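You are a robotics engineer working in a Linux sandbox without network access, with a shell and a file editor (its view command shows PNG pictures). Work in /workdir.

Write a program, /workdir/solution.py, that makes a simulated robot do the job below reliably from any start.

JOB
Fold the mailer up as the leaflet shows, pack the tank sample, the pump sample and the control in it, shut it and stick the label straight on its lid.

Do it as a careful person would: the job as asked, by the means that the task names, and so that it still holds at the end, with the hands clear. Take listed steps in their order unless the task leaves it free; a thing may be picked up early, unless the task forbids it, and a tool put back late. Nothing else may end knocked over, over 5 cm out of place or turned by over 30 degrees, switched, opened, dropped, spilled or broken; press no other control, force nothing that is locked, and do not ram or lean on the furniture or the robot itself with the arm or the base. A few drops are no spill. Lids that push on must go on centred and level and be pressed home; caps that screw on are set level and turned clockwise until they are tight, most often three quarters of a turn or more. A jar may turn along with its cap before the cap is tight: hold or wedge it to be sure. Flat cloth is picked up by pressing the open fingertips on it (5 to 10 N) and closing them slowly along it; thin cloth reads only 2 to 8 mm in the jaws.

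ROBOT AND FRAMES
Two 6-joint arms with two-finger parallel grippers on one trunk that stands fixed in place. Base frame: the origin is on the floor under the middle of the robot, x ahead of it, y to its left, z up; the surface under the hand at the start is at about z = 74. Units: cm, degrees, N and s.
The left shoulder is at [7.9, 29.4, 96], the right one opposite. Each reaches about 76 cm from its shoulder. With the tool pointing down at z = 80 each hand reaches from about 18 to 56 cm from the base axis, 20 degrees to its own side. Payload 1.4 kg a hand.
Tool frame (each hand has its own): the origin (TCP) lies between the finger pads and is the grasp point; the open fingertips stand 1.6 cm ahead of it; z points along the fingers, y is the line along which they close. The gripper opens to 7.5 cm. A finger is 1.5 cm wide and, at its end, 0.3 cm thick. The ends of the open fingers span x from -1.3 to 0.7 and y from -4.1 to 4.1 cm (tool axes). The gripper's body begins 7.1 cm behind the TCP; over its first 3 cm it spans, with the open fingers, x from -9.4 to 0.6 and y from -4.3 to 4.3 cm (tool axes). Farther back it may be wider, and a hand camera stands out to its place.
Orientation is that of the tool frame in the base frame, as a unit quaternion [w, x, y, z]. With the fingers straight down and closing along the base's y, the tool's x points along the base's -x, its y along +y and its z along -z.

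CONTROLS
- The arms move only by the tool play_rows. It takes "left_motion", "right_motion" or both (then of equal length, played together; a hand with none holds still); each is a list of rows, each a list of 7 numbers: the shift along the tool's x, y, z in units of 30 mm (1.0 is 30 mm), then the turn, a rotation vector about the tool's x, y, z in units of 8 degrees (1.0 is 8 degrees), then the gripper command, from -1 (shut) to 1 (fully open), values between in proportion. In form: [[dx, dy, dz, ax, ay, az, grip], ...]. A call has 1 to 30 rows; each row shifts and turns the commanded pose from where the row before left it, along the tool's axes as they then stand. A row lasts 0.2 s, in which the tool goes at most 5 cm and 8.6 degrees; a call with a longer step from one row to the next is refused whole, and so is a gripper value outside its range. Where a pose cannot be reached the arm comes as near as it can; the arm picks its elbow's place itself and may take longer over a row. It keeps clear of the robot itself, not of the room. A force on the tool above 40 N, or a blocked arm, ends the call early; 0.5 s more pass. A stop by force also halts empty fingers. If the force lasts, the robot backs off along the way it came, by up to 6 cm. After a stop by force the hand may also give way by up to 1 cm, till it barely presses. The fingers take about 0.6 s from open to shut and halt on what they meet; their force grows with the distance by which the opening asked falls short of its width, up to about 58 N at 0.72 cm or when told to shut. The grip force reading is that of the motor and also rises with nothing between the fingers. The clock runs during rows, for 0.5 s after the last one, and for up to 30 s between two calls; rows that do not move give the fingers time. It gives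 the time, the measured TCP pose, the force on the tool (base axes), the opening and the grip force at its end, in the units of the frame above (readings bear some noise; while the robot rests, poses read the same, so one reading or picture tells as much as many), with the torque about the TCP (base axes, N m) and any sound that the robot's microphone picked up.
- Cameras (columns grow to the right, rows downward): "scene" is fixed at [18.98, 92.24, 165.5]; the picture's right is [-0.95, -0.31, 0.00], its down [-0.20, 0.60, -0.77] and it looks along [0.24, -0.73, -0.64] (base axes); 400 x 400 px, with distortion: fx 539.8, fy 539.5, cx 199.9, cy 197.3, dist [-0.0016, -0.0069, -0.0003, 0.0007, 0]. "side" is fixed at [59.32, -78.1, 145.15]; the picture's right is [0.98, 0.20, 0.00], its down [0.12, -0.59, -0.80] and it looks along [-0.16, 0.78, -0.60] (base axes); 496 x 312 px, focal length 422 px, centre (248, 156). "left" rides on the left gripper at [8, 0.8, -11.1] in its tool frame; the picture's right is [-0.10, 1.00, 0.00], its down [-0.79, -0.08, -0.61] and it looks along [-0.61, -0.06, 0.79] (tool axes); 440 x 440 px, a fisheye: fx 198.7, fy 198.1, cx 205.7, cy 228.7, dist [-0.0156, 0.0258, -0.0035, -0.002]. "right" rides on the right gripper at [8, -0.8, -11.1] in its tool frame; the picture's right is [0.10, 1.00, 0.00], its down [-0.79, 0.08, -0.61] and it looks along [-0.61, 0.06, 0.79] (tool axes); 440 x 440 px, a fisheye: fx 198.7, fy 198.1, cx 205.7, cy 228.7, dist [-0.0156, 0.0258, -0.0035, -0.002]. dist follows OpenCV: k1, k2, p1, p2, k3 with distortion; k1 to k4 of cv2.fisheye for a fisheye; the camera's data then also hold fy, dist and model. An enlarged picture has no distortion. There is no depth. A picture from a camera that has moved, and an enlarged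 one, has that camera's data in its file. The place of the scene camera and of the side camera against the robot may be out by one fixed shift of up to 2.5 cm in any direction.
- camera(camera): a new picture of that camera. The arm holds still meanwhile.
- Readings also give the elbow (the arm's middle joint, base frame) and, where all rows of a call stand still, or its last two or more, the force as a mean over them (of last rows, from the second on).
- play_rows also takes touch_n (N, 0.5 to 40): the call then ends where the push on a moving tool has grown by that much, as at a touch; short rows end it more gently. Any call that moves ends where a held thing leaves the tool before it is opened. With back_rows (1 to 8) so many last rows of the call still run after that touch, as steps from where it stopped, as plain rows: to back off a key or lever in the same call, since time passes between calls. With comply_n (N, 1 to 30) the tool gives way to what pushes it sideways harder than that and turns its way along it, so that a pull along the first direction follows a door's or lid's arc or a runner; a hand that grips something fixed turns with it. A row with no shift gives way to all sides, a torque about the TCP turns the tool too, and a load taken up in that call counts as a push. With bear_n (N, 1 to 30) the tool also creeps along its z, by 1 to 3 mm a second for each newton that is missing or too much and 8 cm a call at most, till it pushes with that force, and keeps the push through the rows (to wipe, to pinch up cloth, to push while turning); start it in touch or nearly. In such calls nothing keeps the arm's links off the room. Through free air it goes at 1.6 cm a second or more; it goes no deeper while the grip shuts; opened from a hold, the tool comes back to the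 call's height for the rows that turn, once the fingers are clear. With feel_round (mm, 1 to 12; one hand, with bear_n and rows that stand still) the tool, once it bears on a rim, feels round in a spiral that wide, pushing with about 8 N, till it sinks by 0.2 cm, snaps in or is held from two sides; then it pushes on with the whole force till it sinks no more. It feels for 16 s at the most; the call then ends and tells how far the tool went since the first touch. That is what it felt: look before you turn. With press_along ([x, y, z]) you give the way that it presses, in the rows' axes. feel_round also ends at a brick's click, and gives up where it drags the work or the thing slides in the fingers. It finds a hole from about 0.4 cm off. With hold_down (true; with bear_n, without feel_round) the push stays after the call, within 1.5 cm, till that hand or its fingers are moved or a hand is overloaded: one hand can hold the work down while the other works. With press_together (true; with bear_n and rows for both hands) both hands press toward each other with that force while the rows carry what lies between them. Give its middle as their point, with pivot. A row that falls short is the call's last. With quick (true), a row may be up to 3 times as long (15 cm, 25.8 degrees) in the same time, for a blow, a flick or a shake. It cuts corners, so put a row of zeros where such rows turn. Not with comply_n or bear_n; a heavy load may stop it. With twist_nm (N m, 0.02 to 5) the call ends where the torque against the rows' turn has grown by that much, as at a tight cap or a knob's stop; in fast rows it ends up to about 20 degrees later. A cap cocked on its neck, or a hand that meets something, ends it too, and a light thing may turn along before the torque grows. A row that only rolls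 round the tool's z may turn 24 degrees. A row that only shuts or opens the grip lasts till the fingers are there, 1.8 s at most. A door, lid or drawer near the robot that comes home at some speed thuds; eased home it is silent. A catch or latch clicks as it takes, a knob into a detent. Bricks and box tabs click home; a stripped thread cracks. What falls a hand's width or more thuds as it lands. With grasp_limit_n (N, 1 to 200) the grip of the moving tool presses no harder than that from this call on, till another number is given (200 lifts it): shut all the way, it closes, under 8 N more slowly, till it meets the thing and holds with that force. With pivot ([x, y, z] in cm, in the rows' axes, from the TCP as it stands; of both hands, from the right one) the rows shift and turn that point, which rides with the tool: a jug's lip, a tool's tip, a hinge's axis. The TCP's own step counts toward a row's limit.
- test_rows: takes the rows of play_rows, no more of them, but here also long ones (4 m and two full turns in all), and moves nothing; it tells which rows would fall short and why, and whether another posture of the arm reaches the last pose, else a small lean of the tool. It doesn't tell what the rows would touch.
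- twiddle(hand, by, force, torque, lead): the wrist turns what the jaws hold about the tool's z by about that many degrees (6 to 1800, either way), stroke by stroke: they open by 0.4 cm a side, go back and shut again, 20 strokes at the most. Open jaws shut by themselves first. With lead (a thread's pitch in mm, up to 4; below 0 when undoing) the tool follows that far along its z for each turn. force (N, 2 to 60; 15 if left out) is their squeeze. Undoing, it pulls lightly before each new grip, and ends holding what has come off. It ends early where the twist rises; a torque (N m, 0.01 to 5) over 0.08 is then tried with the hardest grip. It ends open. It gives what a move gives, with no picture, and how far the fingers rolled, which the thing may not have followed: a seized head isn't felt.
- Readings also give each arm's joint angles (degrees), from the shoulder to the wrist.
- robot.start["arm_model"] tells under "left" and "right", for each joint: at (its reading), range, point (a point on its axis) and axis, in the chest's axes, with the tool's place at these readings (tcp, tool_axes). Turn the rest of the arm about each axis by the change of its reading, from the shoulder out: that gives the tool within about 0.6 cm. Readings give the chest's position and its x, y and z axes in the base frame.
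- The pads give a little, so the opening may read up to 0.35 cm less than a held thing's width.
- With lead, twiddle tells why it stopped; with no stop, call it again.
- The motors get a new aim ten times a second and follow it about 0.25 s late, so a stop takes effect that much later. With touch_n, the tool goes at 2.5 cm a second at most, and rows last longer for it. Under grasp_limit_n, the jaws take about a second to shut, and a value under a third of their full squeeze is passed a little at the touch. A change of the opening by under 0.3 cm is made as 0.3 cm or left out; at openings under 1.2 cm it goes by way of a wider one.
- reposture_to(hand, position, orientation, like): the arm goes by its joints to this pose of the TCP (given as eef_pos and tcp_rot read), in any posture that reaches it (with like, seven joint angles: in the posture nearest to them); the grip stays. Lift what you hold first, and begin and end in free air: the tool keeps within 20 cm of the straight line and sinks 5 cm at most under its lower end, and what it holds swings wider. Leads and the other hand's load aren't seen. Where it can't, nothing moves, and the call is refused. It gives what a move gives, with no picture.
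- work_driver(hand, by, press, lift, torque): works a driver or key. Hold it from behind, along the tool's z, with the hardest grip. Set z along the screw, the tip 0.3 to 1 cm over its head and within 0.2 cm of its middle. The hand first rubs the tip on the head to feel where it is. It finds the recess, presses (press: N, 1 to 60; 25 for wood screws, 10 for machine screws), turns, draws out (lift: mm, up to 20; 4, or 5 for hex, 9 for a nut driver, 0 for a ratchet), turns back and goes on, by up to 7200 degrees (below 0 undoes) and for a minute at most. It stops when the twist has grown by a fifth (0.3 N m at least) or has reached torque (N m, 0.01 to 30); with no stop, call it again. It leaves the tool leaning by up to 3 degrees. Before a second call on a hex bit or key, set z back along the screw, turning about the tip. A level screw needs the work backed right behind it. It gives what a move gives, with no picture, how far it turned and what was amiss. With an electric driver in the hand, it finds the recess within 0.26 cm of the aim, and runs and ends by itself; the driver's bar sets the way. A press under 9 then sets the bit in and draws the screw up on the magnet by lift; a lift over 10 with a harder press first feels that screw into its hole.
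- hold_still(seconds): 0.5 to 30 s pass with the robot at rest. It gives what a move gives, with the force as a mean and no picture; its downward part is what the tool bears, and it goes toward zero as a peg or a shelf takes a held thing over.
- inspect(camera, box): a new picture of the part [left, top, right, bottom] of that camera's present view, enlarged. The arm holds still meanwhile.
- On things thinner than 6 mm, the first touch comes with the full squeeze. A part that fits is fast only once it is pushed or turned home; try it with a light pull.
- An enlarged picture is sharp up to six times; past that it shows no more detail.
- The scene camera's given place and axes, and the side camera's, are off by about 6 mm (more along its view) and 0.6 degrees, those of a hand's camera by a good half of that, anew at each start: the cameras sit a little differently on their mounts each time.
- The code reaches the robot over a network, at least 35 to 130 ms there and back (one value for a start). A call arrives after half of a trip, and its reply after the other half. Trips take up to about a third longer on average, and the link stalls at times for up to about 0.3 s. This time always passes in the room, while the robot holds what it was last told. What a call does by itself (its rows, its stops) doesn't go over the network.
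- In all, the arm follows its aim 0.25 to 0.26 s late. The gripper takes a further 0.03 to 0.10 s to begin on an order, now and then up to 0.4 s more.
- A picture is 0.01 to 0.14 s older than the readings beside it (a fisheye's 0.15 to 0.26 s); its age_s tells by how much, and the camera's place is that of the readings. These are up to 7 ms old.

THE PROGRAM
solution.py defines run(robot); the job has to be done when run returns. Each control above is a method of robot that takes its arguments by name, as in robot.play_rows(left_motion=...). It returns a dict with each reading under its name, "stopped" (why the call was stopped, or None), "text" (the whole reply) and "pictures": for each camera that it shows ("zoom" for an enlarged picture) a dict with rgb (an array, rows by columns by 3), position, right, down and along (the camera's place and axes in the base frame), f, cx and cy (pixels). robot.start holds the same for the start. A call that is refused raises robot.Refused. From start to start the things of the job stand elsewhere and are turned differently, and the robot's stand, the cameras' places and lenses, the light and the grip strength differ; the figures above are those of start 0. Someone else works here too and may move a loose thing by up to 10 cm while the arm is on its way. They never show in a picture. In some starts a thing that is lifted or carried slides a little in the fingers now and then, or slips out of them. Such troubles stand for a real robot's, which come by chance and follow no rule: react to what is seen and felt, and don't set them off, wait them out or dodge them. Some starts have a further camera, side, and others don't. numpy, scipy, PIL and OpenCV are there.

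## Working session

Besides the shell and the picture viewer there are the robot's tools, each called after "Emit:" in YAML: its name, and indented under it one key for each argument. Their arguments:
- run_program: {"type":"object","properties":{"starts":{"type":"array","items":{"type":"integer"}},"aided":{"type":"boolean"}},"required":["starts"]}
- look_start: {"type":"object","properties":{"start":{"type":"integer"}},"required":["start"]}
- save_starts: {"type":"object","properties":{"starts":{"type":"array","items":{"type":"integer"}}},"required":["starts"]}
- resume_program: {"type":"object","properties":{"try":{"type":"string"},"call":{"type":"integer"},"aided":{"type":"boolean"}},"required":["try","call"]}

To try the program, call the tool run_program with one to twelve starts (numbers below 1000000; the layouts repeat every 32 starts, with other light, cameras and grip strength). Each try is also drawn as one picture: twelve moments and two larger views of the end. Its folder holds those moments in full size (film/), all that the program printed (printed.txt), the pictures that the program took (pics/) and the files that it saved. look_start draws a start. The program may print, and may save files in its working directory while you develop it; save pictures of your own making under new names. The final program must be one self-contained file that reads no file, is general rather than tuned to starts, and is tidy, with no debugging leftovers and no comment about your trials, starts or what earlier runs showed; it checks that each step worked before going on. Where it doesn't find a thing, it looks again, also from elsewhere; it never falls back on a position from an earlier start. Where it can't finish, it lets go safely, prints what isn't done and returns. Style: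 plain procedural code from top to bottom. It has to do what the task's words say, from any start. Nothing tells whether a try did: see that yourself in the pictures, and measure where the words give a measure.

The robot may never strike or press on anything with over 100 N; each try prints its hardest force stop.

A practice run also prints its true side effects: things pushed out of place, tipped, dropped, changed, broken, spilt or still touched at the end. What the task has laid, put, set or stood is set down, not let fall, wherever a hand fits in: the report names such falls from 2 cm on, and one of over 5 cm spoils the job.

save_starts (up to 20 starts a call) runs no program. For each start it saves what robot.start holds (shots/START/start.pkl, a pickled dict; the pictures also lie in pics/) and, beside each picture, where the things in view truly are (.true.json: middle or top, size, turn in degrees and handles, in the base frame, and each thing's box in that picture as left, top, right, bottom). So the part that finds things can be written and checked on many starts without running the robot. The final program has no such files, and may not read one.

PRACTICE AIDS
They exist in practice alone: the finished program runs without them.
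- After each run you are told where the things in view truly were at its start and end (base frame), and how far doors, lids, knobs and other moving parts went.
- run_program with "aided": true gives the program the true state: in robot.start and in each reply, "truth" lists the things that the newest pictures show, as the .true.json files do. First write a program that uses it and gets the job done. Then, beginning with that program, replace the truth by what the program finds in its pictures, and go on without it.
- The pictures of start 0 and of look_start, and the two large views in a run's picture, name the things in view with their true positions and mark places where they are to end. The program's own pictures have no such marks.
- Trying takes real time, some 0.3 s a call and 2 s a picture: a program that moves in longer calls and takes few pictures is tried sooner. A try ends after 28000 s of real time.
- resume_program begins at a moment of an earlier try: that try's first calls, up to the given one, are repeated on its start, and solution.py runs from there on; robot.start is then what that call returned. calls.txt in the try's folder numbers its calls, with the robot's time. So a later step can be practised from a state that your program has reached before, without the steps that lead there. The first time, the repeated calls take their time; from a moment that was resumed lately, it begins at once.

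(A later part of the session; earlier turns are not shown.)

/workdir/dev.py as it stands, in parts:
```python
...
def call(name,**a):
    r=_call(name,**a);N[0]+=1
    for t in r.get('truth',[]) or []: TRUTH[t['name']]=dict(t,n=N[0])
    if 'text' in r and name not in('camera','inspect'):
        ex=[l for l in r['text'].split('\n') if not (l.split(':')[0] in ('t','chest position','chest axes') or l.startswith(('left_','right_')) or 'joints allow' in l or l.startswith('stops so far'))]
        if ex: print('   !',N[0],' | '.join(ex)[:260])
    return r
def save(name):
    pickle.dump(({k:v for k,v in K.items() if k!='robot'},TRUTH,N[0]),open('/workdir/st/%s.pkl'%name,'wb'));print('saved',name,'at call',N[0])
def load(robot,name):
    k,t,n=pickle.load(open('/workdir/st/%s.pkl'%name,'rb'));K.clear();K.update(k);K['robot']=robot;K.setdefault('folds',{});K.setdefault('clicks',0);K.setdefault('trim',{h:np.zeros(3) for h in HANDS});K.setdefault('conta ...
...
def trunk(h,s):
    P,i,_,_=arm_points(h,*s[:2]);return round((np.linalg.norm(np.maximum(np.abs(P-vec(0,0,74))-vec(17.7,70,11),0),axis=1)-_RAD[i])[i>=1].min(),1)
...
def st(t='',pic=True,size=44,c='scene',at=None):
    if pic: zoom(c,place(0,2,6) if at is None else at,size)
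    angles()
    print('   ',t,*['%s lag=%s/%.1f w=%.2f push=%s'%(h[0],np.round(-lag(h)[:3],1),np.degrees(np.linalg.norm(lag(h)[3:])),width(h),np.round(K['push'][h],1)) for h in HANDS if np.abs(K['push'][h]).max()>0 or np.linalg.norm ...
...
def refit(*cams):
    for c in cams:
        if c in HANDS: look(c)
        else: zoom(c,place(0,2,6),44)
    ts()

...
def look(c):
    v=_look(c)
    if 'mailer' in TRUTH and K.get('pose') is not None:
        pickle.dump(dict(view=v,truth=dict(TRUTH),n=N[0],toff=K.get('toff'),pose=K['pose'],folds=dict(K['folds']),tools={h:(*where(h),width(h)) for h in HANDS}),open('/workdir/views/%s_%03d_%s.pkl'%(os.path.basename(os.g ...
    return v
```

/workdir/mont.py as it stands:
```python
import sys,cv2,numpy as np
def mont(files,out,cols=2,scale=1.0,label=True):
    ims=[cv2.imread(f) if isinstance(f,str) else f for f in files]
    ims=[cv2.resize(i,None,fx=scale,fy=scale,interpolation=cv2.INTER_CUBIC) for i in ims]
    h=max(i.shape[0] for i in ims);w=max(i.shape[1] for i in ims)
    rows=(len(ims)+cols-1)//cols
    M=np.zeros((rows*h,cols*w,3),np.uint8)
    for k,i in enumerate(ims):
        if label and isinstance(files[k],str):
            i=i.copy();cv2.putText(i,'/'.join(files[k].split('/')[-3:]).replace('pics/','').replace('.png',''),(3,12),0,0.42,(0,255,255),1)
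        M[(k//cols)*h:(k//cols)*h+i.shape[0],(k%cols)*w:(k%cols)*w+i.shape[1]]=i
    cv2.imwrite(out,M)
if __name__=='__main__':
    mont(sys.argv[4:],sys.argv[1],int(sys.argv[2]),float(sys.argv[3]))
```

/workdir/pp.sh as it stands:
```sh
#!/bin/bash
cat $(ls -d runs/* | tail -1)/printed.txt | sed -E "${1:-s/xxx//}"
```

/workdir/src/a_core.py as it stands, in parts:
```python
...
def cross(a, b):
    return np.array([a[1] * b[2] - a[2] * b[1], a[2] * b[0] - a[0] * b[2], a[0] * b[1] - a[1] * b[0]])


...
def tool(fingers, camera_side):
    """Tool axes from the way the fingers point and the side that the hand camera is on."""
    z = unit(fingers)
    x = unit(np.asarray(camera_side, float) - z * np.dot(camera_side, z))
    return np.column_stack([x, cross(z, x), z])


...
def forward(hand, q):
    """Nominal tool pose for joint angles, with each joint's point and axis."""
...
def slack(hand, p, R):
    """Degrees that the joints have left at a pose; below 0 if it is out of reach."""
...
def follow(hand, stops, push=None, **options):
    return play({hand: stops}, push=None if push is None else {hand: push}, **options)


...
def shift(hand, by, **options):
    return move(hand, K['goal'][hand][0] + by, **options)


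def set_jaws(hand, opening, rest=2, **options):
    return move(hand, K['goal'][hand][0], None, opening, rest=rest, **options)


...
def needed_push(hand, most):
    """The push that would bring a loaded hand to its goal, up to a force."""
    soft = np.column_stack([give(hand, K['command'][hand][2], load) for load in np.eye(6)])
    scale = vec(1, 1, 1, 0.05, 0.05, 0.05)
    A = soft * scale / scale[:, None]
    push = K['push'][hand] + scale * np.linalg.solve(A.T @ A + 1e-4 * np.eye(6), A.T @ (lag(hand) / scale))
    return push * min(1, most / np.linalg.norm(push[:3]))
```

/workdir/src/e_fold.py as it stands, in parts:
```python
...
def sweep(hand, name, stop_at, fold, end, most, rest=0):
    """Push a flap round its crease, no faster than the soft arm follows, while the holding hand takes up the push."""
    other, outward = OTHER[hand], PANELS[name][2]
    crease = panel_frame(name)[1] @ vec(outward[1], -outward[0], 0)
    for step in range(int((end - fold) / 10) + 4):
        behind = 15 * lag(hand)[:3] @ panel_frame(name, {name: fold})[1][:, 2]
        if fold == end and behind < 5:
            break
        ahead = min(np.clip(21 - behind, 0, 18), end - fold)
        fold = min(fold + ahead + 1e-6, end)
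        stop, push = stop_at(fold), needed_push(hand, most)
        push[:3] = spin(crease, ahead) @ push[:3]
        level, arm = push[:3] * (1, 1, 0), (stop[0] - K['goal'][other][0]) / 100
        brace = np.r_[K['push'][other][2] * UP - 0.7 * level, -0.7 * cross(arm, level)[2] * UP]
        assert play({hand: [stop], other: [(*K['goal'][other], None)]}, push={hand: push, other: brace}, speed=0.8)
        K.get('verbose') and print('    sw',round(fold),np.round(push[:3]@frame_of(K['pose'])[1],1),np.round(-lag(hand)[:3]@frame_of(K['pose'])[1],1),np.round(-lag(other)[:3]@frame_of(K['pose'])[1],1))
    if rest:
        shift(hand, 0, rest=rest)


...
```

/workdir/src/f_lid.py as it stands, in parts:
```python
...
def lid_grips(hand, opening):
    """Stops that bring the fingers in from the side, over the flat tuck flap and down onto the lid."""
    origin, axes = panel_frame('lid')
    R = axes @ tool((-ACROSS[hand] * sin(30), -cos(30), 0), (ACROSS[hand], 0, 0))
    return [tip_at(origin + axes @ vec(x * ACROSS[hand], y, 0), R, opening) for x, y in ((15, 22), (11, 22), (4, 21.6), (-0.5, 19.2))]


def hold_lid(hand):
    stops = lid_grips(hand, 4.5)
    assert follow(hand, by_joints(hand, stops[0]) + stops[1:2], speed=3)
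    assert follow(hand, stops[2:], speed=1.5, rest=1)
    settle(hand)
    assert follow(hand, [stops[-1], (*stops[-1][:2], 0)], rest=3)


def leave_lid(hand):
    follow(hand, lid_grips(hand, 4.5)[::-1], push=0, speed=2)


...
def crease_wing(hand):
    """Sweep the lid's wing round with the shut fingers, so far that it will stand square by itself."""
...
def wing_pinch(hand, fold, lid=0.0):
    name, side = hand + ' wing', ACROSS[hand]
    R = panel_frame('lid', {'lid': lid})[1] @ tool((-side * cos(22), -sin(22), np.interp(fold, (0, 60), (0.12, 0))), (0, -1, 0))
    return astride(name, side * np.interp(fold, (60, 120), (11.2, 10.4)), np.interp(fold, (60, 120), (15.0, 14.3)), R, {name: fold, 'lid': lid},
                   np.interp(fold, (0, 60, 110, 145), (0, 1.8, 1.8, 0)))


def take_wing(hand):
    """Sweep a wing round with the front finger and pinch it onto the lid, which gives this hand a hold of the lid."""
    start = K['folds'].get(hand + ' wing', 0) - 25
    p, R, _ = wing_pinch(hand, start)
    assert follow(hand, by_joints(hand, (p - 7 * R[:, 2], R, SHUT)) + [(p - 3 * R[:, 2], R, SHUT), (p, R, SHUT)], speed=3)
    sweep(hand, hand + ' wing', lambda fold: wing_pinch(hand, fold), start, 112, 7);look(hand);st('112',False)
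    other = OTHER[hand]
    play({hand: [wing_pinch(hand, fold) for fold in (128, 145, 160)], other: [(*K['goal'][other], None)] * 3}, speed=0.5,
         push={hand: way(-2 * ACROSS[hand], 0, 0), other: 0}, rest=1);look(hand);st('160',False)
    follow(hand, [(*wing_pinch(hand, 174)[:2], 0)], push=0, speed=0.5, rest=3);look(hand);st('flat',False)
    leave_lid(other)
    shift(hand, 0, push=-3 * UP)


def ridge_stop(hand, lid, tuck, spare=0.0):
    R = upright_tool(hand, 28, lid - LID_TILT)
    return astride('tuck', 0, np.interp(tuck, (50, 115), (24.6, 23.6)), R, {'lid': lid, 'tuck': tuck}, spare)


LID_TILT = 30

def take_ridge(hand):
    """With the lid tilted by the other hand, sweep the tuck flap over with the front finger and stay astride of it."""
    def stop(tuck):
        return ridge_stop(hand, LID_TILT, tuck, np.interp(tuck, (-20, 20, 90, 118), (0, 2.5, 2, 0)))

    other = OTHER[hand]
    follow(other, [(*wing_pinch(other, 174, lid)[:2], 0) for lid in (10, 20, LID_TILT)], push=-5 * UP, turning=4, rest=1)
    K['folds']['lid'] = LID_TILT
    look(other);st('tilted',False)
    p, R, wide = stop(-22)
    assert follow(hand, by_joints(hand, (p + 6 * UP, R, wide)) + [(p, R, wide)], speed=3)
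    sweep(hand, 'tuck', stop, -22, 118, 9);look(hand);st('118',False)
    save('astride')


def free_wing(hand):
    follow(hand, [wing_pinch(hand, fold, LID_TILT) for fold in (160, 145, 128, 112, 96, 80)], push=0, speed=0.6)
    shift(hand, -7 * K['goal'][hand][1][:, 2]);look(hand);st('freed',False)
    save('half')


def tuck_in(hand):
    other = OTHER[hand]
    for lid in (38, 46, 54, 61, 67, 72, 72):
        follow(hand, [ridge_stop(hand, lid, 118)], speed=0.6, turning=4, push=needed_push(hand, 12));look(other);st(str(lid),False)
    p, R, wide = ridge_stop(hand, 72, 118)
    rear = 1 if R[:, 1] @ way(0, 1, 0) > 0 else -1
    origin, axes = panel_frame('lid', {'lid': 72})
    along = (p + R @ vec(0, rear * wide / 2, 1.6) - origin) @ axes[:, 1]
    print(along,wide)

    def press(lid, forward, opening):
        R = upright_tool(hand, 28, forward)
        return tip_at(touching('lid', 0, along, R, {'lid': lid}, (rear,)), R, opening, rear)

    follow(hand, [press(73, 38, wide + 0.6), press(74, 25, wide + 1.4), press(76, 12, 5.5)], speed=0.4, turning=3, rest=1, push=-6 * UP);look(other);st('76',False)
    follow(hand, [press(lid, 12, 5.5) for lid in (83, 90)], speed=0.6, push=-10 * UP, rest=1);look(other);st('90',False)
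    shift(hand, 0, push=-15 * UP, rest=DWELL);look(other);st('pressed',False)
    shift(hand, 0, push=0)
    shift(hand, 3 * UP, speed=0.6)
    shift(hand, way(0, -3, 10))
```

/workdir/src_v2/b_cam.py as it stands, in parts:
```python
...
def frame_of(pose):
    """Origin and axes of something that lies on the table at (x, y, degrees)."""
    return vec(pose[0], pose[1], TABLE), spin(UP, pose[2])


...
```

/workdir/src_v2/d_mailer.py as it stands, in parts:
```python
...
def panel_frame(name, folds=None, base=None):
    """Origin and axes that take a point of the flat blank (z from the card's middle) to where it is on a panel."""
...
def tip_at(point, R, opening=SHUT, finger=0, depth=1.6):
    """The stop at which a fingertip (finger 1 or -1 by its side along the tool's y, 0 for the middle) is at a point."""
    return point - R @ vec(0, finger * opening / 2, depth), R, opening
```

Emit:
resume_program:
  try: "096_start29"
  call: 253
  aided: true

```text
start 29: the program ran to its end; ended at 414 s after 38 calls; force stops 0; side effects: lab box lid is still touched; lab box flap is still touched; lab box left dust is still touched; picture: runs/097_start29/film.png
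truly, at the start (base frame, cm): mailer middle [39.6, -6.9, 74.1], turned -90.0 degrees; tank sample middle [58.1, 24.5, 75.7], turned -67.0 degrees; mailer inside top [40.0, -6.9, 74.3], turned -90.0 degrees; pump sample middle [47.1, 17.0, 75.7], turned -46.0 degrees; control middle [58.3, 9.7, 75.7], turned 124.0 degrees; label middle [48.1, -35.8, 81.5], turned -74.0 degrees; mailer right outer wall middle [39.6, -18.6, 74.1], turned to -0.0 degrees (shut 90.0, open 0.0); mailer right front ear middle [31.7, -17.6, 74.1], turned to -0.0 degrees (shut 90.0, open 0.0); mailer right wall top middle [39.6, -21.9, 74.1], turned to -0.0 degrees (shut 90.0, open 0.0); red lead middle [38.4, 56.0, 74.2]; mailer right inner wall middle [39.6, -25.0, 74.1], turned to -0.0 degrees (shut 90.0, open 0.0); white lead middle [38.4, 44.0, 74.2]; mailer front wall middle [31.6, -6.9, 74.1], turned to 0.0 degrees (shut 90.0, open 0.0); mailer right back ear middle [47.5, -17.6, 74.1], turned to 0.0 degrees (shut 90.0, open 0.0); mailer back wall middle [47.7, -6.9, 74.1], turned to -0.0 degrees (shut 90.0, open 0.0); red plug middle [50.4, 53.8, 74.6], turned -90.0 degrees
truly, at the end (base frame, cm): mailer middle [42.4, 1.4, 74.3], turned -88.0 degrees; tank sample middle [58.1, 24.5, 75.7], turned -67.0 degrees; mailer inside top [42.8, 1.4, 74.4], turned -88.0 degrees; pump sample middle [43.1, 25.4, 75.7], turned -37.0 degrees; control middle [54.8, 19.6, 75.7], turned 60.0 degrees; label middle [48.1, -35.8, 81.5], turned -74.0 degrees; mailer left lid wing middle [48.2, 11.2, 85.0], turned to -23.8 degrees (shut 90.0, open 0.0); mailer tuck flap middle [47.6, 1.6, 92.5], turned to 0.1 degrees (shut 90.0, open 0.0); mailer lid middle [47.7, 1.6, 84.9], turned to 1.6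 degrees (shut 90.0, open 0.0); mailer left wall top middle [42.3, 9.9, 80.2], turned to 80.2 degrees (shut 90.0, open 0.0); mailer right lid wing middle [45.9, -6.5, 85.0], turned to 82.5 degrees (shut 90.0, open 0.0); mailer left outer wall middle [42.2, 10.2, 77.2], turned to 89.6 degrees (shut 90.0, open 0.0); mailer left inner wall middle [42.2, 9.5, 77.4], turned to 99.0 degrees (shut 90.0, open 0.0); mailer back wall middle [47.6, 1.6, 77.1], turned to 90.3 degrees (shut 90.0, open 0.0); mailer right wall top middle [42.9, -7.1, 80.2], turned to 80.4 degrees (shut 90.0, open 0.0); mailer right back ear middle [45.7, -7.0, 77.0], turned to 89.5 degrees (shut 90.0, open 0.0)
truly, parts that move: mailer right outer wall turns from 90 (shut) to 0 (open) degrees: -0 at the start, -0 to 89.6 on the way, 89.6 at the end; mailer right front ear turns from 90 (shut) to 0 (open) degrees: -0 at the start, -0 to -0 on the way, -0 at the end; mailer right wall top turns from 90 (shut) to 0 (open) degrees: -0 at the start, -0 to 80.4 on the way, 80.4 at the end; mailer right inner wall turns from 90 (shut) to 0 (open) degrees: -0 at the start, -0 to 98.8 on the way, 98.8 at the end; mailer front wall turns from 90 (shut) to 0 (open) degrees: 0 at the start, 0 to 89.5 on the way, 89.5 at the end; mailer right back ear turns from 90 (shut) to 0 (open) degrees: 0 at the start, 0 to 89.5 on the way, 89.5 at the end; mailer back wall turns from 90 (shut) to 0 (open) degrees: -0 at the start, -0 to 90.3 on the way, 90.3 at the end; mailer right lid wing turns from 90 (shut) to 0 (open) degrees: -0.2 at the start, -0.2 to 141.3 on the way, 82.5 at the end
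0 wing 2.9 box [42.5, 1.4, 74.2] -88.0 0 L [-0.2 0.15 -0.3] R [-0.16 0.2 0.15] F [-1.2 3.5 0.7]
0.8 wing 8.9 box [42.5, 1.4, 74.1] -88.0 0 L [-0.2 0.43 -0.2] R [-0.16 0.2 0.15] F [-1.6 9.3 -3.5]
1.6 wing 12.1 box [42.5, 1.4, 74.1] -88.0 0 L [-0.21 0.92 -0.12] R [-0.16 0.17 0.15] F [-0.6 5.3 -1.6]
2.4 wing 16.3 box [42.4, 1.3, 74.1] -88.0 0 L [-0.23 1.23 -0.03] R [-0.16 0.08 0.14] F [-0.8 5.2 -2]
3.2 wing 24.4 box [42.4, 1.3, 74.1] -87.0 0 L [-0.3 1.45 0.03] R [-0.16 0.04 0.14] F [-1.3 4.4 -0.4]
4 wing 37.0 box [42.3, 1.3, 74.1] -87.0 0 L [-0.36 1.27 0.03] R [-0.16 0.03 0.14] F [-1.5 3.7 -0.9]
4.8 wing 47.7 box [42.3, 1.3, 74.1] -87.0 0 L [-0.46 0.92 -0.16] R [-0.16 0.03 0.14] F [-1.4 2.8 -0.3]
5.6 wing 20.4 box [42.3, 1.3, 74.2] -87.0 0 L [-0.09 0.13 -0.27] R [-0.16 0.04 0.14] F [-0.1 2.1 -2.1]
   T#273 [42.4, 1.4, 74.3] -88.0 1 lid=1 Rlidwing=83 Llidwing=-24
0 wing -16.6 box [42.4, 1.4, 74.3] -88.0 1 L [0.14 -0.33 -0.22] R [-0.21 0.16 0.12] F [-1.1 -1.5 0.1]
0.8 wing -9.2 box [42.4, 1.4, 74.3] -88.0 1 L [-0.05 -0.09 -0.22] R [-0.22 0.16 0.11] F [-1.8 8.9 -1.6]
1.6 wing -3.2 box [42.4, 1.4, 74.3] -88.0 1 L [-0.05 0.07 -0.25] R [-0.21 0.16 0.11] F [0 2.8 -0.8]
2.4 wing -3.2 box [42.4, 1.4, 74.3] -88.0 1 L [-0.13 0.08 -0.26] R [-0.22 0.16 0.11] F [-2 7.3 -2.2]
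3.2 wing -3.2 box [42.4, 1.4, 74.3] -88.0 1 L [-0.09 0.11 -0.28] R [-0.22 0.16 0.11] F [-0.8 2.4 -0.4]
4 wing -3.2 box [42.4, 1.4, 74.3] -88.0 1 L [-0.12 0.09 -0.28] R [-0.22 0.16 0.11] F [-0.9 1.5 -1.1]
4.8 wing -3.2 box [42.4, 1.4, 74.3] -88.0 1 L [-0.14 0.08 -0.16] R [-0.22 0.16 0.11] F [-0.9 0.8 -1.8]
5.6 wing -3.2 box [42.4, 1.4, 74.3] -88.0 1 L [-0.08 0.16 -0.14] R [-0.22 0.16 0.11] F [-1.3 2.6 -0.7]
   T#291 [42.4, 1.4, 74.3] -88.0 2 lid=2 Rlidwing=82 Llidwing=-24
```

```bash
cd /workdir; python3 - <<'E'
s=open('src/e_fold.py').read()
s=s.replace("ahead = min(np.clip(21 - behind, 0, 18), end - fold)","ahead = min(np.clip(24 - behind, 5, 18), end - fold)")
s=s.replace("needed_push(hand, most)\n        push[:3] = spin","needed_push(hand, most * np.interp(fold, (70, 110), (0.4, 1)))\n        push[:3] = spin")
s=s.replace("K['push'][other][2] * UP - 0.7 * level, -0.7 * cross(arm, level)[2] * UP]","K['push'][other][2] * UP - 0.5 * level, -0.5 * cross(arm, level)[2] * UP]")
open('src/e_fold.py','w').write(s)
s=open('src/f_lid.py').read()
s=s.replace("(*stops[-1][:2], 0)], rest=3)\n","(*stops[-1][:2], 0)], rest=3)\n    shift(hand, 0, push=-7 * UP)\n")
s=s.replace("other: 0}, rest=1);look(hand);st('160'","other: -5 * UP}, rest=1);look(hand);st('160'")
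s=s.replace("    leave_lid(other)\n    shift(hand, 0, push=-3 * UP)","    shift(hand, 0, push=-5 * UP)\n    leave_lid(other)")
s=s.replace("    follow(hand, lid_grips(hand, 4.5)[::-1], push=0, speed=2)","    shift(hand, 0, push=0)\n    follow(hand, lid_grips(hand, 4.5)[::-1], speed=2)")
open('src/f_lid.py','w').write(s)
E
cat > solution.py <<'E'
import sys; sys.path.insert(0,'/workdir')
from dev import *
def fit(*c):
    refit(*c);K['folds']['lid']=K['folds']['tuck']=0
def run(robot):
    load(robot,'tray2');K['brief']=K['verbose']=True;K['folds'].update(lid=0,tuck=0)
    hold_lid('left');fit('right')
    crease_wing('right');fit('right')
    assert K['folds']['right wing']>80
    leave_lid('left');fit('left')
    hold_lid('right');fit('left');save('winged')
    take_wing('left');fit('right');save('pinched')
    assert K['folds']['left wing']>150
    take_ridge('right');refit('right')
    assert K['folds']['tuck']>100
    free_wing('left')
    tuck_in('right');refit('left','scene')
    call('hold_still',seconds=10);refit('left')
    save('shut')
E
```

```text
(no output)
```

Emit:
resume_program:
  try: "089_start29"
  call: 226
  aided: true

```text
start 29: the program crashed; ended at 430 s after 70 calls; force stops 0; side effects: lab box lid is still touched; lab box left dust is still touched; picture: runs/098_start29/film.png
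truly, at the start (base frame, cm): mailer middle [39.6, -6.9, 74.1], turned -90.0 degrees; tank sample middle [58.1, 24.5, 75.7], turned -67.0 degrees; mailer inside top [40.0, -6.9, 74.3], turned -90.0 degrees; pump sample middle [47.1, 17.0, 75.7], turned -46.0 degrees; control middle [58.3, 9.7, 75.7], turned 124.0 degrees; label middle [48.1, -35.8, 81.5], turned -74.0 degrees; mailer right outer wall middle [39.6, -18.6, 74.1], turned to -0.0 degrees (shut 90.0, open 0.0); mailer right front ear middle [31.7, -17.6, 74.1], turned to -0.0 degrees (shut 90.0, open 0.0); mailer right wall top middle [39.6, -21.9, 74.1], turned to -0.0 degrees (shut 90.0, open 0.0); red lead middle [38.4, 56.0, 74.2]; mailer right inner wall middle [39.6, -25.0, 74.1], turned to -0.0 degrees (shut 90.0, open 0.0); white lead middle [38.4, 44.0, 74.2]; mailer front wall middle [31.6, -6.9, 74.1], turned to 0.0 degrees (shut 90.0, open 0.0); mailer right back ear middle [47.5, -17.6, 74.1], turned to 0.0 degrees (shut 90.0, open 0.0); mailer back wall middle [47.7, -6.9, 74.1], turned to -0.0 degrees (shut 90.0, open 0.0); red plug middle [50.4, 53.8, 74.6], turned -90.0 degrees
truly, at the end (base frame, cm): mailer middle [42.2, 0.3, 74.2], turned -83.0 degrees; tank sample middle [58.1, 24.5, 75.7], turned -67.0 degrees; mailer inside top [42.6, 0.3, 74.3], turned -83.0 degrees; pump sample middle [43.1, 25.4, 75.7], turned -37.0 degrees; control middle [54.8, 19.6, 75.7], turned 60.0 degrees; label middle [48.1, -35.8, 81.5], turned -74.0 degrees; mailer left lid wing middle [43.5, 6.1, 84.0], turned to 172.0 degrees (shut 90.0, open 0.0); mailer tuck flap middle [40.1, 0.0, 90.2], turned to 6.4 degrees (shut 90.0, open 0.0); mailer left wall top middle [41.1, 8.7, 80.0], turned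 to 80.2 degrees (shut 90.0, open 0.0); mailer lid middle [44.4, 0.5, 84.1], turned to 32.8 degrees (shut 90.0, open 0.0); mailer left inner wall middle [41.2, 8.3, 77.3], turned to 99.0 degrees (shut 90.0, open 0.0); mailer left outer wall middle [41.1, 9.0, 77.1], turned to 89.6 degrees (shut 90.0, open 0.0); mailer back wall middle [47.2, 0.9, 77.1], turned to 91.2 degrees (shut 90.0, open 0.0); mailer right lid wing middle [43.7, -7.4, 82.9], turned to 87.1 degrees (shut 90.0, open 0.0); mailer front wall middle [37.1, -0.4, 77.0], turned to 89.6 degrees (shut 90.0, open 0.0); mailer right wall top middle [43.3, -8.2, 80.0], turned to 80.4 degrees (shut 90.0, open 0.0)
truly, parts that move: mailer right outer wall turns from 90 (shut) to 0 (open) degrees: -0 at the start, -0 to 89.6 on the way, 89.6 at the end; mailer right front ear turns from 90 (shut) to 0 (open) degrees: -0 at the start, -0 to 89.4 on the way, 89.4 at the end; mailer right wall top turns from 90 (shut) to 0 (open) degrees: -0 at the start, -0 to 80.4 on the way, 80.4 at the end; mailer right inner wall turns from 90 (shut) to 0 (open) degrees: -0 at the start, -0 to 98.8 on the way, 98.8 at the end; mailer front wall turns from 90 (shut) to 0 (open) degrees: 0 at the start, 0 to 89.6 on the way, 89.6 at the end; mailer right back ear turns from 90 (shut) to 0 (open) degrees: 0 at the start, 0 to 0 on the way, 0 at the end; mailer back wall turns from 90 (shut) to 0 (open) degrees: -0 at the start, -0 to 91.3 on the way, 91.2 at the end; mailer right lid wing turns from 90 (shut) to 0 (open) degrees: -0.2 at the start, -0.2 to 148.7 on the way, 87.1 at the end
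7] [0.2 -0.2 0.2] [-0.1 0.1 0.1]
    sw 110 [1.5 -0.2 0.9] [0.1 -0.1 0.3] [-0.2 0.1 0.1]
    sw 112 [2 1.5 -1] [0 0 0.1] [-0.2 0.1 0.1]
   T#267 [41.7, 1.1, 74.2] -88.0 1 lid=1 Rlidwing=87 Llidwing=114
    112 l lag=[0 0 0.1]/0.2 w=4.75 push=[1.6 -2 -1 -0.2 0.1 0] r lag=[0.1 0.2 0.1]/0.7 w=0.23 push=[-0.8 1 -7 0 0 0.1]
   T#269 [41.7, 1.1, 74.2] -88.0 0 Rlidwing=87 Llidwing=160
    160 l lag=[-0.1 0.2 -0.1]/0.5 w=1.29 push=[0.1 -2 0 0 0 0] r lag=[0.1 0.1 0.1]/0.6 w=0.23 push=[0 0 -5 0 0 0]
   T#271 [41.6, 1.1, 74.2] -88.0 1 Rlidwing=87 Llidwing=172
    flat l lag=[-0.2 0.5 -0.1]/0.7 w=0.53 push=[0 0 0 0 0 0] r lag=[0 0.1 0.1]/0.6 w=0.23 push=[0 0 -5 0 0 0]
   T#275 [42.0, 0.8, 74.3] -85.0 2 lid=1 Rlidwing=87 Llidwing=172
saved pinched at call 275
   T#277 [42.7, 0.4, 74.2] -81.0 0 lid=28 Rlidwing=87 Llidwing=172
    tilted l lag=[0.3 0.2 -0.2]/1.1 w=0.49 push=[0 0 -5 0 0 0] r lag=[0 0 -0.3]/0.3 w=4.46 push=[0 0 0 0 0 0]
    sw -4 [-0.9 -1 0.4] [0 0.4 0] [-0.2 0.3 -0.2]
    sw 14 [-1 -2.4 0.1] [0 0.5 0.4] [-0.2 0.2 -0.2]
    sw 29 [-0.6 -2.5 -1.1] [-0.1 0.6 0.8] [-0.2 0.1 -0.3]
    sw 38 [-0.3 -1.9 -3.1] [-0.1 0.6 0.9] [-0.2 0.1 -0.3]
    sw 47 [-0.4 -1.1 -3.4] [-0.3 1 1.1] [-0.2 0 -0.3]
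    sw 52 [-0.3 -1.1 -3.4] [-0.3 0.9 1.3] [-0.1 0 -0.3]
    sw 57 [-0.2 -0.7 -3.5] [-0.3 1 1.4] [-0.1 0 -0.3]
    sw 62 [-0.1 -0.5 -3.6] [-0.4 1.1 1.6] [-0.1 0 -0.3]
    sw 67 [-0.1 -0.5 -3.6] [-0.5 1 1.8] [-0.1 0 -0.3]
    sw 72 [-0.1 -0.1 -3.8] [-0.5 1 1.9] [-0.1 -0.1 -0.4]
    sw 77 [-0.1 0.1 -4.5] [-0.6 1.4 1.9] [0 -0.1 -0.4]
    sw 82 [-0.1 -0.4 -5.2] [-0.7 1.3 2] [-0.1 0 -0.3]
    sw 87 [0.1 -0.4 -5.9] [-0.7 1.3 2] [-0.1 -0.1 -0.4]
    sw 94 [-0.1 -0.4 -6.8] [-0.7 1.7 1.8] [-0.1 -0.1 -0.4]
    sw 109 [0.3 -0.1 -8.8] [-0.6 1.5 1.7] [-0.1 -0.1 -0.4]
    sw 118 [0.6 -0.1 -9] [-0.6 1.2 1.8] [-0.2 0 -0.4]
   T#295 [42.2, 0.3, 74.2] -83.0 0 lid=33 Rlidwing=87 Llidwing=172 tuckflap=6
    118 l lag=[0 0.2 -0.4]/2.0 w=0.53 push=[0 0.3 -5 0 0 0] r lag=[1.2 0.7 1.8]/3.7 w=3.14 push=[-0.1 -0.6 -9 -0.2 -0.1 0.1]
saved astride at call 295
   T#296 [42.2, 0.3, 74.2] -83.0 0 lid=33 Rlidwing=87 Llidwing=172 tuckflap=6
Traceback (most recent call last):
  File "solution.py", line 15, in run
    assert K['folds']['tuck']>100
           ^^^^^^^^^^^^^^^^^^^^^^
AssertionError
```

```bash
cd /workdir; ./pp.sh | head -50 | cut -c1-190
```

```text
   T#231 [41.0, 1.3, 74.3] -89.0 2 lid=1 Llidwing=-1
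    sw -7 [-0.2 -0.1 -0.8] [-0.1 -0.2 -0.3] [0.1 0.2 0.1]
    sw 11 [0.5 -0.5 0.1] [0 0.5 -0.1] [0 0.2 0.1]
    sw 28 [0.5 -2.5 1.2] [0 0.4 0] [-0.1 0.2 0.1]
    sw 46 [-0.1 -2.6 1.1] [0.2 0.2 0.1] [-0.1 0.2 0.1]
    sw 64 [-1.7 -2 1] [0 0 -0.1] [0.1 0.1 0.1]
    sw 82 [-2.7 -1.6 1.8] [-0.1 -0.1 0] [0.1 0 0.1]
    sw 100 [-2.6 -1.2 1.8] [-0.1 0.1 0] [0.1 0.1 0.1]
    sw 118 [-2.2 -1.6 2.5] [-0.1 0 0] [0.1 0.2 0.1]
    sw 136 [-2.3 -1.5 2.5] [-0.3 -0.1 0.4] [0.1 0.3 0.1]
    sw 154 [-1.3 -0.9 1.6] [-0.1 -0.1 0.5] [0.1 0.5 0.1]
    sw 155 [-2.3 2.2 -1.1] [0 -0.1 0.1] [0.2 0.4 0.1]
   T#245 [41.1, 1.2, 74.7] -88.0 6 lid=6 Rlidwing=149 Llidwing=-1
    wing l lag=[0.4 -0.2 0.1]/1.1 w=0.23 push=[-1.1 -1.1 -7 0 0 0] r lag=[-0.1 0 0.1]/0.3 w=0.00 push=[2.2 2.3 -1.1 0.2 -0.1 -0.1]
   T#248 [41.1, 1.2, 74.6] -88.0 5 lid=5 Rlidwing=87 Llidwing=-1
   T#251 [41.3, 1.2, 74.1] -88.0 0 Rlidwing=87 Llidwing=-1
   T#256 [41.8, 1.1, 74.2] -88.0 0 lid=1 Rlidwing=87 Llidwing=-1
saved winged at call 256
    sw -8 [-0.2 -0.6 0.7] [0.2 -0.2 -0.1] [-0.1 0.2 0.1]
    sw 10 [-0.9 -1.1 1.1] [0.1 0.3 0.1] [0 0.2 0]
    sw 28 [-0.5 -2.1 1.6] [0 0.7 0.1] [0 0.2 0.1]
    sw 42 [0 -2.4 1.4] [-0.3 0.7 0.2] [0 0.2 0.1]
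    sw 56 [1.1 -2.3 1.2] [-0.1 0.1 0] [-0.1 0.1 0.1]
    sw 74 [1.9 -1.8 1] [0.2 -0.3 -0.2] [-0.1 0.1 0.1]
    sw 92 [1.3 -1.6 1.7] [0.2 -0.2 0.2] [-0.1 0.1 0.1]
    sw 110 [1.5 -0.2 0.9] [0.1 -0.1 0.3] [-0.2 0.1 0.1]
    sw 112 [2 1.5 -1] [0 0 0.1] [-0.2 0.1 0.1]
   T#267 [41.7, 1.1, 74.2] -88.0 1 lid=1 Rlidwing=87 Llidwing=114
    112 l lag=[0 0 0.1]/0.2 w=4.75 push=[1.6 -2 -1 -0.2 0.1 0] r lag=[0.1 0.2 0.1]/0.7 w=0.23 push=[-0.8 1 -7 0 0 0.1]
   T#269 [41.7, 1.1, 74.2] -88.0 0 Rlidwing=87 Llidwing=160
    160 l lag=[-0.1 0.2 -0.1]/0.5 w=1.29 push=[0.1 -2 0 0 0 0] r lag=[0.1 0.1 0.1]/0.6 w=0.23 push=[0 0 -5 0 0 0]
   T#271 [41.6, 1.1, 74.2] -88.0 1 Rlidwing=87 Llidwing=172
    flat l lag=[-0.2 0.5 -0.1]/0.7 w=0.53 push=[0 0 0 0 0 0] r lag=[0 0.1 0.1]/0.6 w=0.23 push=[0 0 -5 0 0 0]
   T#275 [42.0, 0.8, 74.3] -85.0 2 lid=1 Rlidwing=87 Llidwing=172
saved pinched at call 275
   T#277 [42.7, 0.4, 74.2] -81.0 0 lid=28 Rlidwing=87 Llidwing=172
    tilted l lag=[0.3 0.2 -0.2]/1.1 w=0.49 push=[0 0 -5 0 0 0] r lag=[0 0 -0.3]/0.3 w=4.46 push=[0 0 0 0 0 0]
    sw -4 [-0.9 -1 0.4] [0 0.4 0] [-0.2 0.3 -0.2]
    sw 14 [-1 -2.4 0.1] [0 0.5 0.4] [-0.2 0.2 -0.2]
    sw 29 [-0.6 -2.5 -1.1] [-0.1 0.6 0.8] [-0.2 0.1 -0.3]
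    sw 38 [-0.3 -1.9 -3.1] [-0.1 0.6 0.9] [-0.2 0.1 -0.3]
    sw 47 [-0.4 -1.1 -3.4] [-0.3 1 1.1] [-0.2 0 -0.3]
    sw 52 [-0.3 -1.1 -3.4] [-0.3 0.9 1.3] [-0.1 0 -0.3]
    sw 57 [-0.2 -0.7 -3.5] [-0.3 1 1.4] [-0.1 0 -0.3]
    sw 62 [-0.1 -0.5 -3.6] [-0.4 1.1 1.6] [-0.1 0 -0.3]
    sw 67 [-0.1 -0.5 -3.6] [-0.5 1 1.8] [-0.1 0 -0.3]
    sw 72 [-0.1 -0.1 -3.8] [-0.5 1 1.9] [-0.1 -0.1 -0.4]
    sw 77 [-0.1 0.1 -4.5] [-0.6 1.4 1.9] [0 -0.1 -0.4]
    sw 82 [-0.1 -0.4 -5.2] [-0.7 1.3 2] [-0.1 0 -0.3]
    sw 87 [0.1 -0.4 -5.9] [-0.7 1.3 2] [-0.1 -0.1 -0.4]
```

```bash
cd /workdir; python3 mont.py v/a.png 3 1 $(ls runs/098_start29/pics/*.png | tail -4) runs/098_start29/film/$(ls runs/098_start29/film | tail -1); ls runs/098_start29/film
```

```text
00_339s.png
01_339s.png
02_357s.png
03_357s.png
04_378s.png
05_378s.png
06_398s.png
07_398s.png
08_419s.png
09_419s.png
10_430s.png
11_430s.png
```

View /workdir/v/a.png

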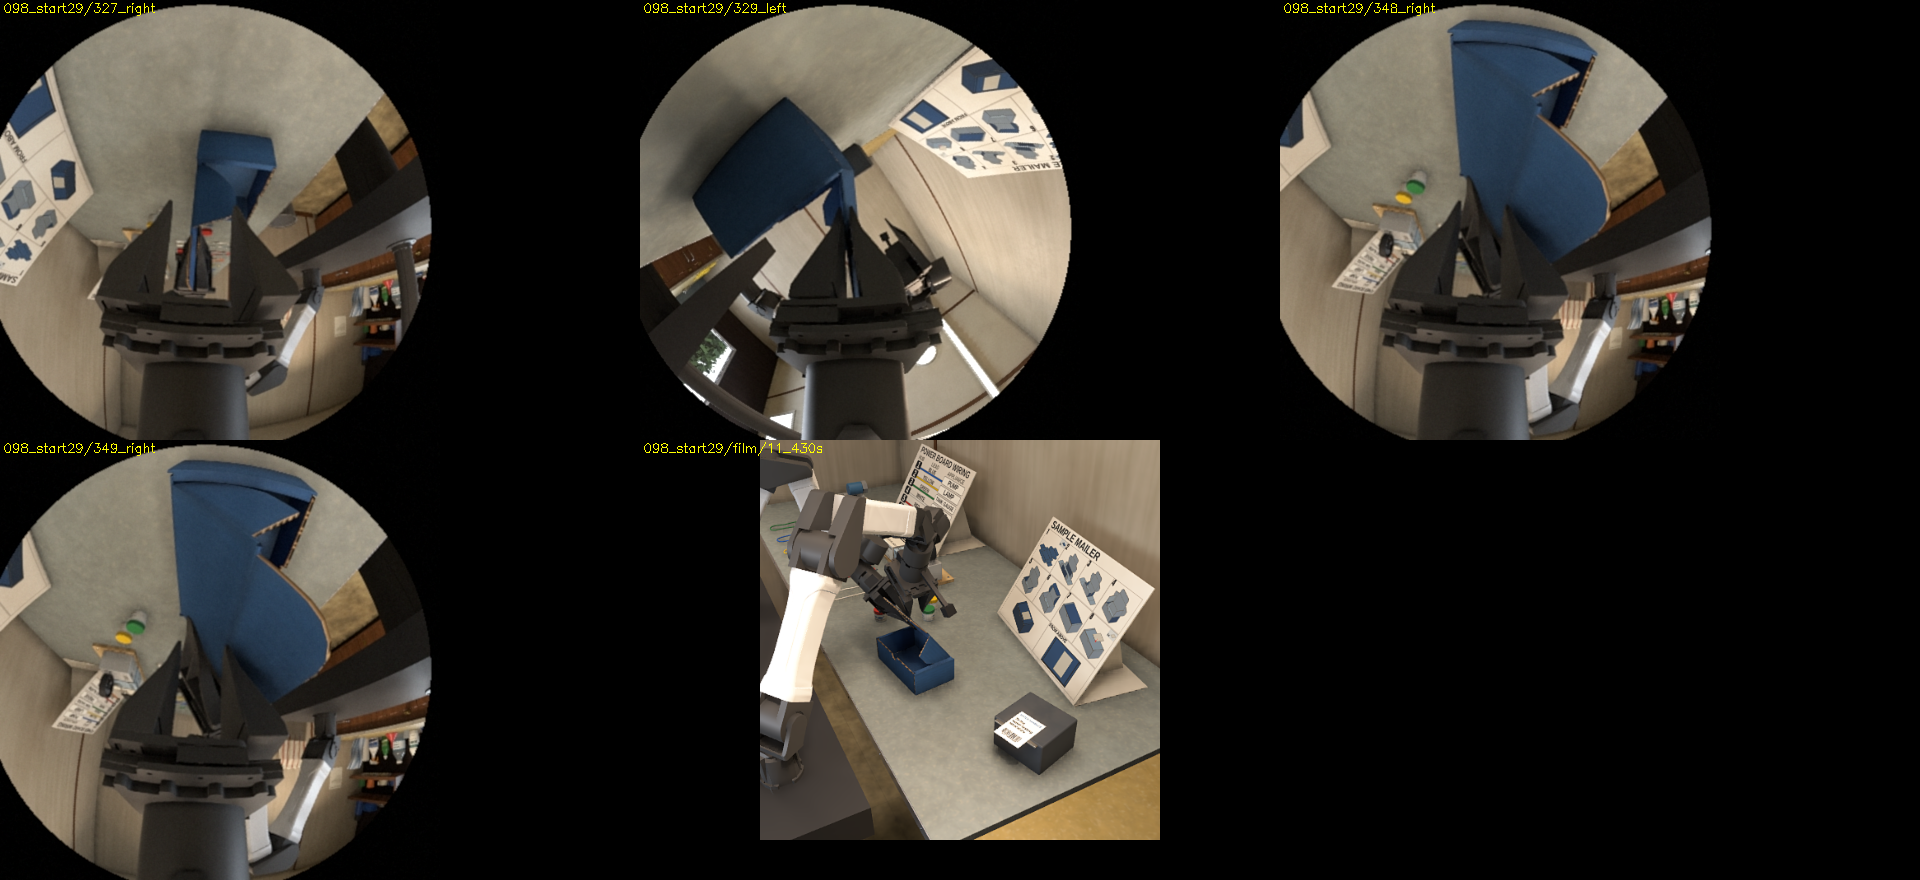

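```bash
cd /workdir; python3 - <<'E'
s=open('src/f_lid.py').read()
s=s.replace("    shift(hand, 0, push=-5 * UP)\n    leave_lid(other)\n","""    shift(hand, 0, push=-5 * UP)


def tuck_grip(hand, fold, opening, out=0.0):
    origin, axes = panel_frame('tuck', {'tuck': fold})
    R = axes @ tool((-ACROSS[hand] * sin(30), -cos(30), 0), (ACROSS[hand], 0, 0))
    return tip_at(origin + axes @ vec(0, 22.3 + out, 0), R, opening)


def break_tuck(hand):
    \"\"\"A crease is stiff till it has been folded once. Take the tuck flap alone and bend it forward.\"\"\"
    shift(hand, 0, push=0)
    set_jaws(hand, 2)
    follow(hand, [tuck_grip(hand, 0, 2), tuck_grip(hand, 0, 0)], rest=2)
    assert follow(hand, [tuck_grip(hand, fold, 0) for fold in (15, 30, 45, 60)], turning=5, rest=12);look(OTHER[hand]);st('bent',False)
    follow(hand, [tuck_grip(hand, 45, 0), tuck_grip(hand, 33, 0), tuck_grip(hand, 33, 3), tuck_grip(hand, 33, 3), tuck_grip(hand, 33, 3, 6)], speed=2)
""")
s=s.replace("""    other = OTHER[hand]
    follow(other, [(*wing_pinch(other, 174, lid)[:2], 0) for lid in (10, 20, LID_TILT)], push=-5 * UP, turning=4, rest=1)
    K['folds']['lid'] = LID_TILT
    look(other);st('tilted',False)
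    p, R, wide = stop(-22)
""","""    start = K['folds']['tuck'] - 25
    p, R, wide = stop(start)
""").replace("sweep(hand, 'tuck', stop, -22, 118, 9)","sweep(hand, 'tuck', stop, start, 118, 9)")
s=s.replace("def take_ridge(hand):","""def tilt_lid(hand):
    follow(hand, [(*wing_pinch(hand, 174, lid)[:2], 0) for lid in (10, 20, LID_TILT)], push=-5 * UP, turning=4, rest=1)


def take_ridge(hand):""")
s=s.replace("return ridge_stop(hand, LID_TILT, tuck, np.interp(tuck, (-20, 20, 90, 118), (0, 2.5, 2, 0)))","return ridge_stop(hand, K['folds']['lid'], tuck, np.interp(tuck, (-20, 20, 90, 118), (0, 2.5, 2, 0)))")
s=s.replace("np.interp(fold, (0, 60), (0.12, 0))), (0, -1, 0))","np.interp(fold, (0, 60, 145, 174), (0.12, 0, 0, 0.08))), (0, -1, 0))")
s=s.replace("wing_pinch(hand, fold, LID_TILT) for fold","wing_pinch(hand, fold, K['folds']['lid']) for fold")
open('src/f_lid.py','w').write(s)
E
cat > t.py <<'E'
from dev import *
load(None,'pinched');K['folds'].update(lid=0,tuck=0)
for px in (39,41,43):
  K['pose'][0]=px
  print(px,[(round(slack('right',*tuck_grip('right',f,0)[:2])),trunk('right',tuck_grip('right',f,0))) for f in (0,30,45,60,70)],round(slack('right',*tuck_grip('right',33,0,6)[:2])))
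a=wing_pinch('left',174);b=wing_pinch('left',145);print(frame_of(K['pose'])[1].T@a[1][:,2],frame_of(K['pose'])[1].T@b[1][:,2],a[2])
E
python3 t.py
```

```text
39 [(33, np.float64(27.8)), (55, np.float64(22.0)), (39, np.float64(18.4)), (27, np.float64(14.0)), (21, np.float64(11.2))] 53
41 [(29, np.float64(29.7)), (59, np.float64(23.5)), (42, np.float64(19.7)), (30, np.float64(15.4)), (24, np.float64(12.0))] 56
43 [(24, np.float64(31.4)), (58, np.float64(25.0)), (46, np.float64(21.1)), (33, np.float64(16.9)), (27, np.float64(12.7))] 59
[0.92 -0.08 -0.37] [0.93 0 -0.37] 0.5936835984540341
```

```bash
cd /workdir; cat > solution.py <<'E'
import sys; sys.path.insert(0,'/workdir')
from dev import *
def run(robot):
    load(robot,'winged');K['brief']=True
    take_wing('left');save('pinched')
    break_tuck('right');refit('right')
    tilt_lid('left');refit('right');save('tilted');K['verbose']=True
    take_ridge('right');refit('right')
    assert K['folds']['tuck']>100
    free_wing('left')
    tuck_in('right');refit('left','scene')
    call('hold_still',seconds=10);refit('left')
    save('shut')
E
```

```text
(no output)
```

Emit:
resume_program:
  try: "098_start29"
  call: 256
  aided: true

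```text
start 29: the program ran to its end; ended at 471 s after 66 calls; force stops 0; side effects: none; picture: runs/099_start29/film.png
truly, at the start (base frame, cm): mailer middle [39.6, -6.9, 74.1], turned -90.0 degrees; tank sample middle [58.1, 24.5, 75.7], turned -67.0 degrees; mailer inside top [40.0, -6.9, 74.3], turned -90.0 degrees; pump sample middle [47.1, 17.0, 75.7], turned -46.0 degrees; control middle [58.3, 9.7, 75.7], turned 124.0 degrees; label middle [48.1, -35.8, 81.5], turned -74.0 degrees; mailer right outer wall middle [39.6, -18.6, 74.1], turned to -0.0 degrees (shut 90.0, open 0.0); mailer right front ear middle [31.7, -17.6, 74.1], turned to -0.0 degrees (shut 90.0, open 0.0); mailer right wall top middle [39.6, -21.9, 74.1], turned to -0.0 degrees (shut 90.0, open 0.0); red lead middle [38.4, 56.0, 74.2]; mailer right inner wall middle [39.6, -25.0, 74.1], turned to -0.0 degrees (shut 90.0, open 0.0); white lead middle [38.4, 44.0, 74.2]; mailer front wall middle [31.6, -6.9, 74.1], turned to 0.0 degrees (shut 90.0, open 0.0); mailer right back ear middle [47.5, -17.6, 74.1], turned to 0.0 degrees (shut 90.0, open 0.0); mailer back wall middle [47.7, -6.9, 74.1], turned to -0.0 degrees (shut 90.0, open 0.0); red plug middle [50.4, 53.8, 74.6], turned -90.0 degrees
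truly, at the end (base frame, cm): mailer middle [43.0, 0.5, 74.1], turned -81.0 degrees; tank sample middle [58.1, 24.5, 75.7], turned -67.0 degrees; mailer inside top [43.4, 0.6, 74.3], turned -81.0 degrees; pump sample middle [43.1, 25.4, 75.7], turned -37.0 degrees; control middle [54.8, 19.6, 75.7], turned 60.0 degrees; label middle [48.1, -35.8, 81.5], turned -74.0 degrees; mailer tuck flap middle [37.4, -0.4, 85.4], turned to 40.7 degrees (shut 90.0, open 0.0); mailer left wall top middle [41.6, 8.9, 80.0], turned to 80.2 degrees (shut 90.0, open 0.0); mailer left lid wing middle [41.6, 7.6, 81.1], turned to 103.2 degrees (shut 90.0, open 0.0); mailer left outer wall middle [41.6, 9.2, 77.1], turned to 89.6 degrees (shut 90.0, open 0.0); mailer left inner wall middle [41.7, 8.5, 77.2], turned to 98.9 degrees (shut 90.0, open 0.0); mailer lid middle [44.0, 0.6, 82.8], turned to 54.2 degrees (shut 90.0, open 0.0); mailer front wall middle [38.0, -0.4, 77.0], turned to 90.9 degrees (shut 90.0, open 0.0); mailer right lid wing middle [44.0, -7.2, 81.1], turned to 88.0 degrees (shut 90.0, open 0.0); mailer back wall middle [48.1, 1.3, 77.1], turned to 91.0 degrees (shut 90.0, open 0.0); mailer right wall top middle [44.4, -7.9, 80.0], turned to 80.4 degrees (shut 90.0, open 0.0)
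truly, parts that move: mailer right outer wall turns from 90 (shut) to 0 (open) degrees: -0 at the start, -0 to 89.6 on the way, 89.6 at the end; mailer right front ear turns from 90 (shut) to 0 (open) degrees: -0 at the start, -0 to -0 on the way, -0 at the end; mailer right wall top turns from 90 (shut) to 0 (open) degrees: -0 at the start, -0 to 80.4 on the way, 80.4 at the end; mailer right inner wall turns from 90 (shut) to 0 (open) degrees: -0 at the start, -0 to 98.8 on the way, 98.8 at the end; mailer front wall turns from 90 (shut) to 0 (open) degrees: 0 at the start, 0 to 91.3 on the way, 90.9 at the end; mailer right back ear turns from 90 (shut) to 0 (open) degrees: 0 at the start, 0 to 0 on the way, 0 at the end; mailer back wall turns from 90 (shut) to 0 (open) degrees: -0 at the start, -0 to 91.3 on the way, 91 at the end; mailer right lid wing turns from 90 (shut) to 0 (open) degrees: -0.2 at the start, -0.2 to 148.7 on the way, 88 at the end
79.0 0 lid=27 Rlidwing=87 Llidwing=103 tuckflap=106
    freed l lag=[-0.2 0.1 -0.3]/0.6 w=5.05 push=[0 0 0 0 0 0] r lag=[2.6 0.8 0.7]/6.6 w=3.10 push=[7.3 3 -4.3 0.1 -0.2 0]
saved half at call 294
   T#296 [44.6, 0.5, 74.1] -81.0 0 lid=39 Rlidwing=87 Llidwing=103 tuckflap=99
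    38 l lag=[-0.2 0.1 -0.3]/0.9 w=5.05 push=[0 0 0 0 0 0] r lag=[1.8 0.3 0.6]/3.6 w=3.17 push=[2 0 -2.1 0 -0.1 0]
   ! 297 stopped in row 3 (right hand): the held thing left the tool; the commanded pose is now the measured one
   T#299 [44.4, 0.6, 74.3] -81.0 1 lid=57 Rlidwing=88 Llidwing=103 tuckflap=70
    46 l lag=[-0.2 0 -0.3]/0.9 w=5.05 push=[0 0 0 0 0 0] r lag=[-0.1 0 -0.1]/0.5 w=3.10 push=[-2.7 -0.8 -0.6 -0.2 -0.2 -0.2]
   T#301 [44.4, 0.6, 74.4] -81.0 3 lid=64 Rlidwing=88 Llidwing=103 tuckflap=69
    54 l lag=[-0.2 0 -0.3]/0.9 w=5.05 push=[0 0 0 0 0 0] r lag=[-0.1 -0.2 -0.1]/0.7 w=3.10 push=[-1.8 -1.4 -0.2 -0.1 0 -0.1]
   T#303 [44.4, 0.6, 74.4] -81.0 3 lid=69 Rlidwing=88 Llidwing=103 tuckflap=68
    61 l lag=[-0.2 0 -0.3]/0.9 w=5.05 push=[0 0 0 0 0 0] r lag=[0 -0.2 -0.1]/0.5 w=3.10 push=[-1.6 -0.4 -1 -0.2 -0.1 -0.1]
   T#305 [44.4, 0.6, 74.3] -81.0 1 lid=72 Rlidwing=88 Llidwing=103 tuckflap=67
    67 l lag=[-0.2 0 -0.3]/0.9 w=5.05 push=[0 0 0 0 0 0] r lag=[0 -0.2 0.1]/0.9 w=3.10 push=[-1.9 0.4 -1.4 -0.2 -0.3 -0.2]
   T#307 [44.4, 0.6, 74.2] -81.0 1 lid=77 Rlidwing=89 Llidwing=103 tuckflap=67
    72 l lag=[-0.2 0 -0.3]/0.9 w=5.05 push=[0 0 0 0 0 0] r lag=[0.1 -0.1 0]/0.5 w=3.10 push=[-0.4 0.7 -2.4 -0.1 -0.2 0]
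   T#309 [44.4, 0.6, 74.2] -81.0 1 lid=77 Rlidwing=89 Llidwing=103 tuckflap=66
    72 l lag=[-0.2 0 -0.3]/0.9 w=5.05 push=[0 0 0 0 0 0] r lag=[0 0 0]/0.4 w=3.10 push=[-0.8 0.8 -2.8 0 -0.3 -0.1]
18.254248473383583 3.1149918629571824
   T#311 [44.2, 0.4, 74.4] -81.0 2 lid=85 Rlidwing=89 Llidwing=103 tuckflap=53
    76 l lag=[-0.2 0 -0.3]/0.9 w=5.05 push=[0 0 0 0 0 0] r lag=[-0.3 -0.5 -1]/1.4 w=5.54 push=[0 0 -6 0 0 0]
   T#313 [44.2, 0.4, 74.1] -81.0 0 lid=87 Rlidwing=89 Llidwing=103 tuckflap=32
    90 l lag=[-0.2 0 -0.3]/0.9 w=5.05 push=[0 0 0 0 0 0] r lag=[0.1 -0.4 0.1]/1.0 w=5.54 push=[0 0 -10 0 0 0]
   T#315 [44.2, 0.4, 74.1] -81.0 0 lid=88 Rlidwing=89 Llidwing=103 tuckflap=20
    pressed l lag=[-0.2 0 -0.3]/0.9 w=5.05 push=[0 0 0 0 0 0] r lag=[0.1 -0.3 -0.2]/1.4 w=5.54 push=[0 0 -15 0 0 0]
   T#320 [43.0, 0.5, 74.1] -81.0 0 lid=54 Rlidwing=88 Llidwing=103 tuckflap=41
   T#322 [43.0, 0.5, 74.1] -81.0 0 lid=54 Rlidwing=88 Llidwing=103 tuckflap=41
saved shut at call 322
```

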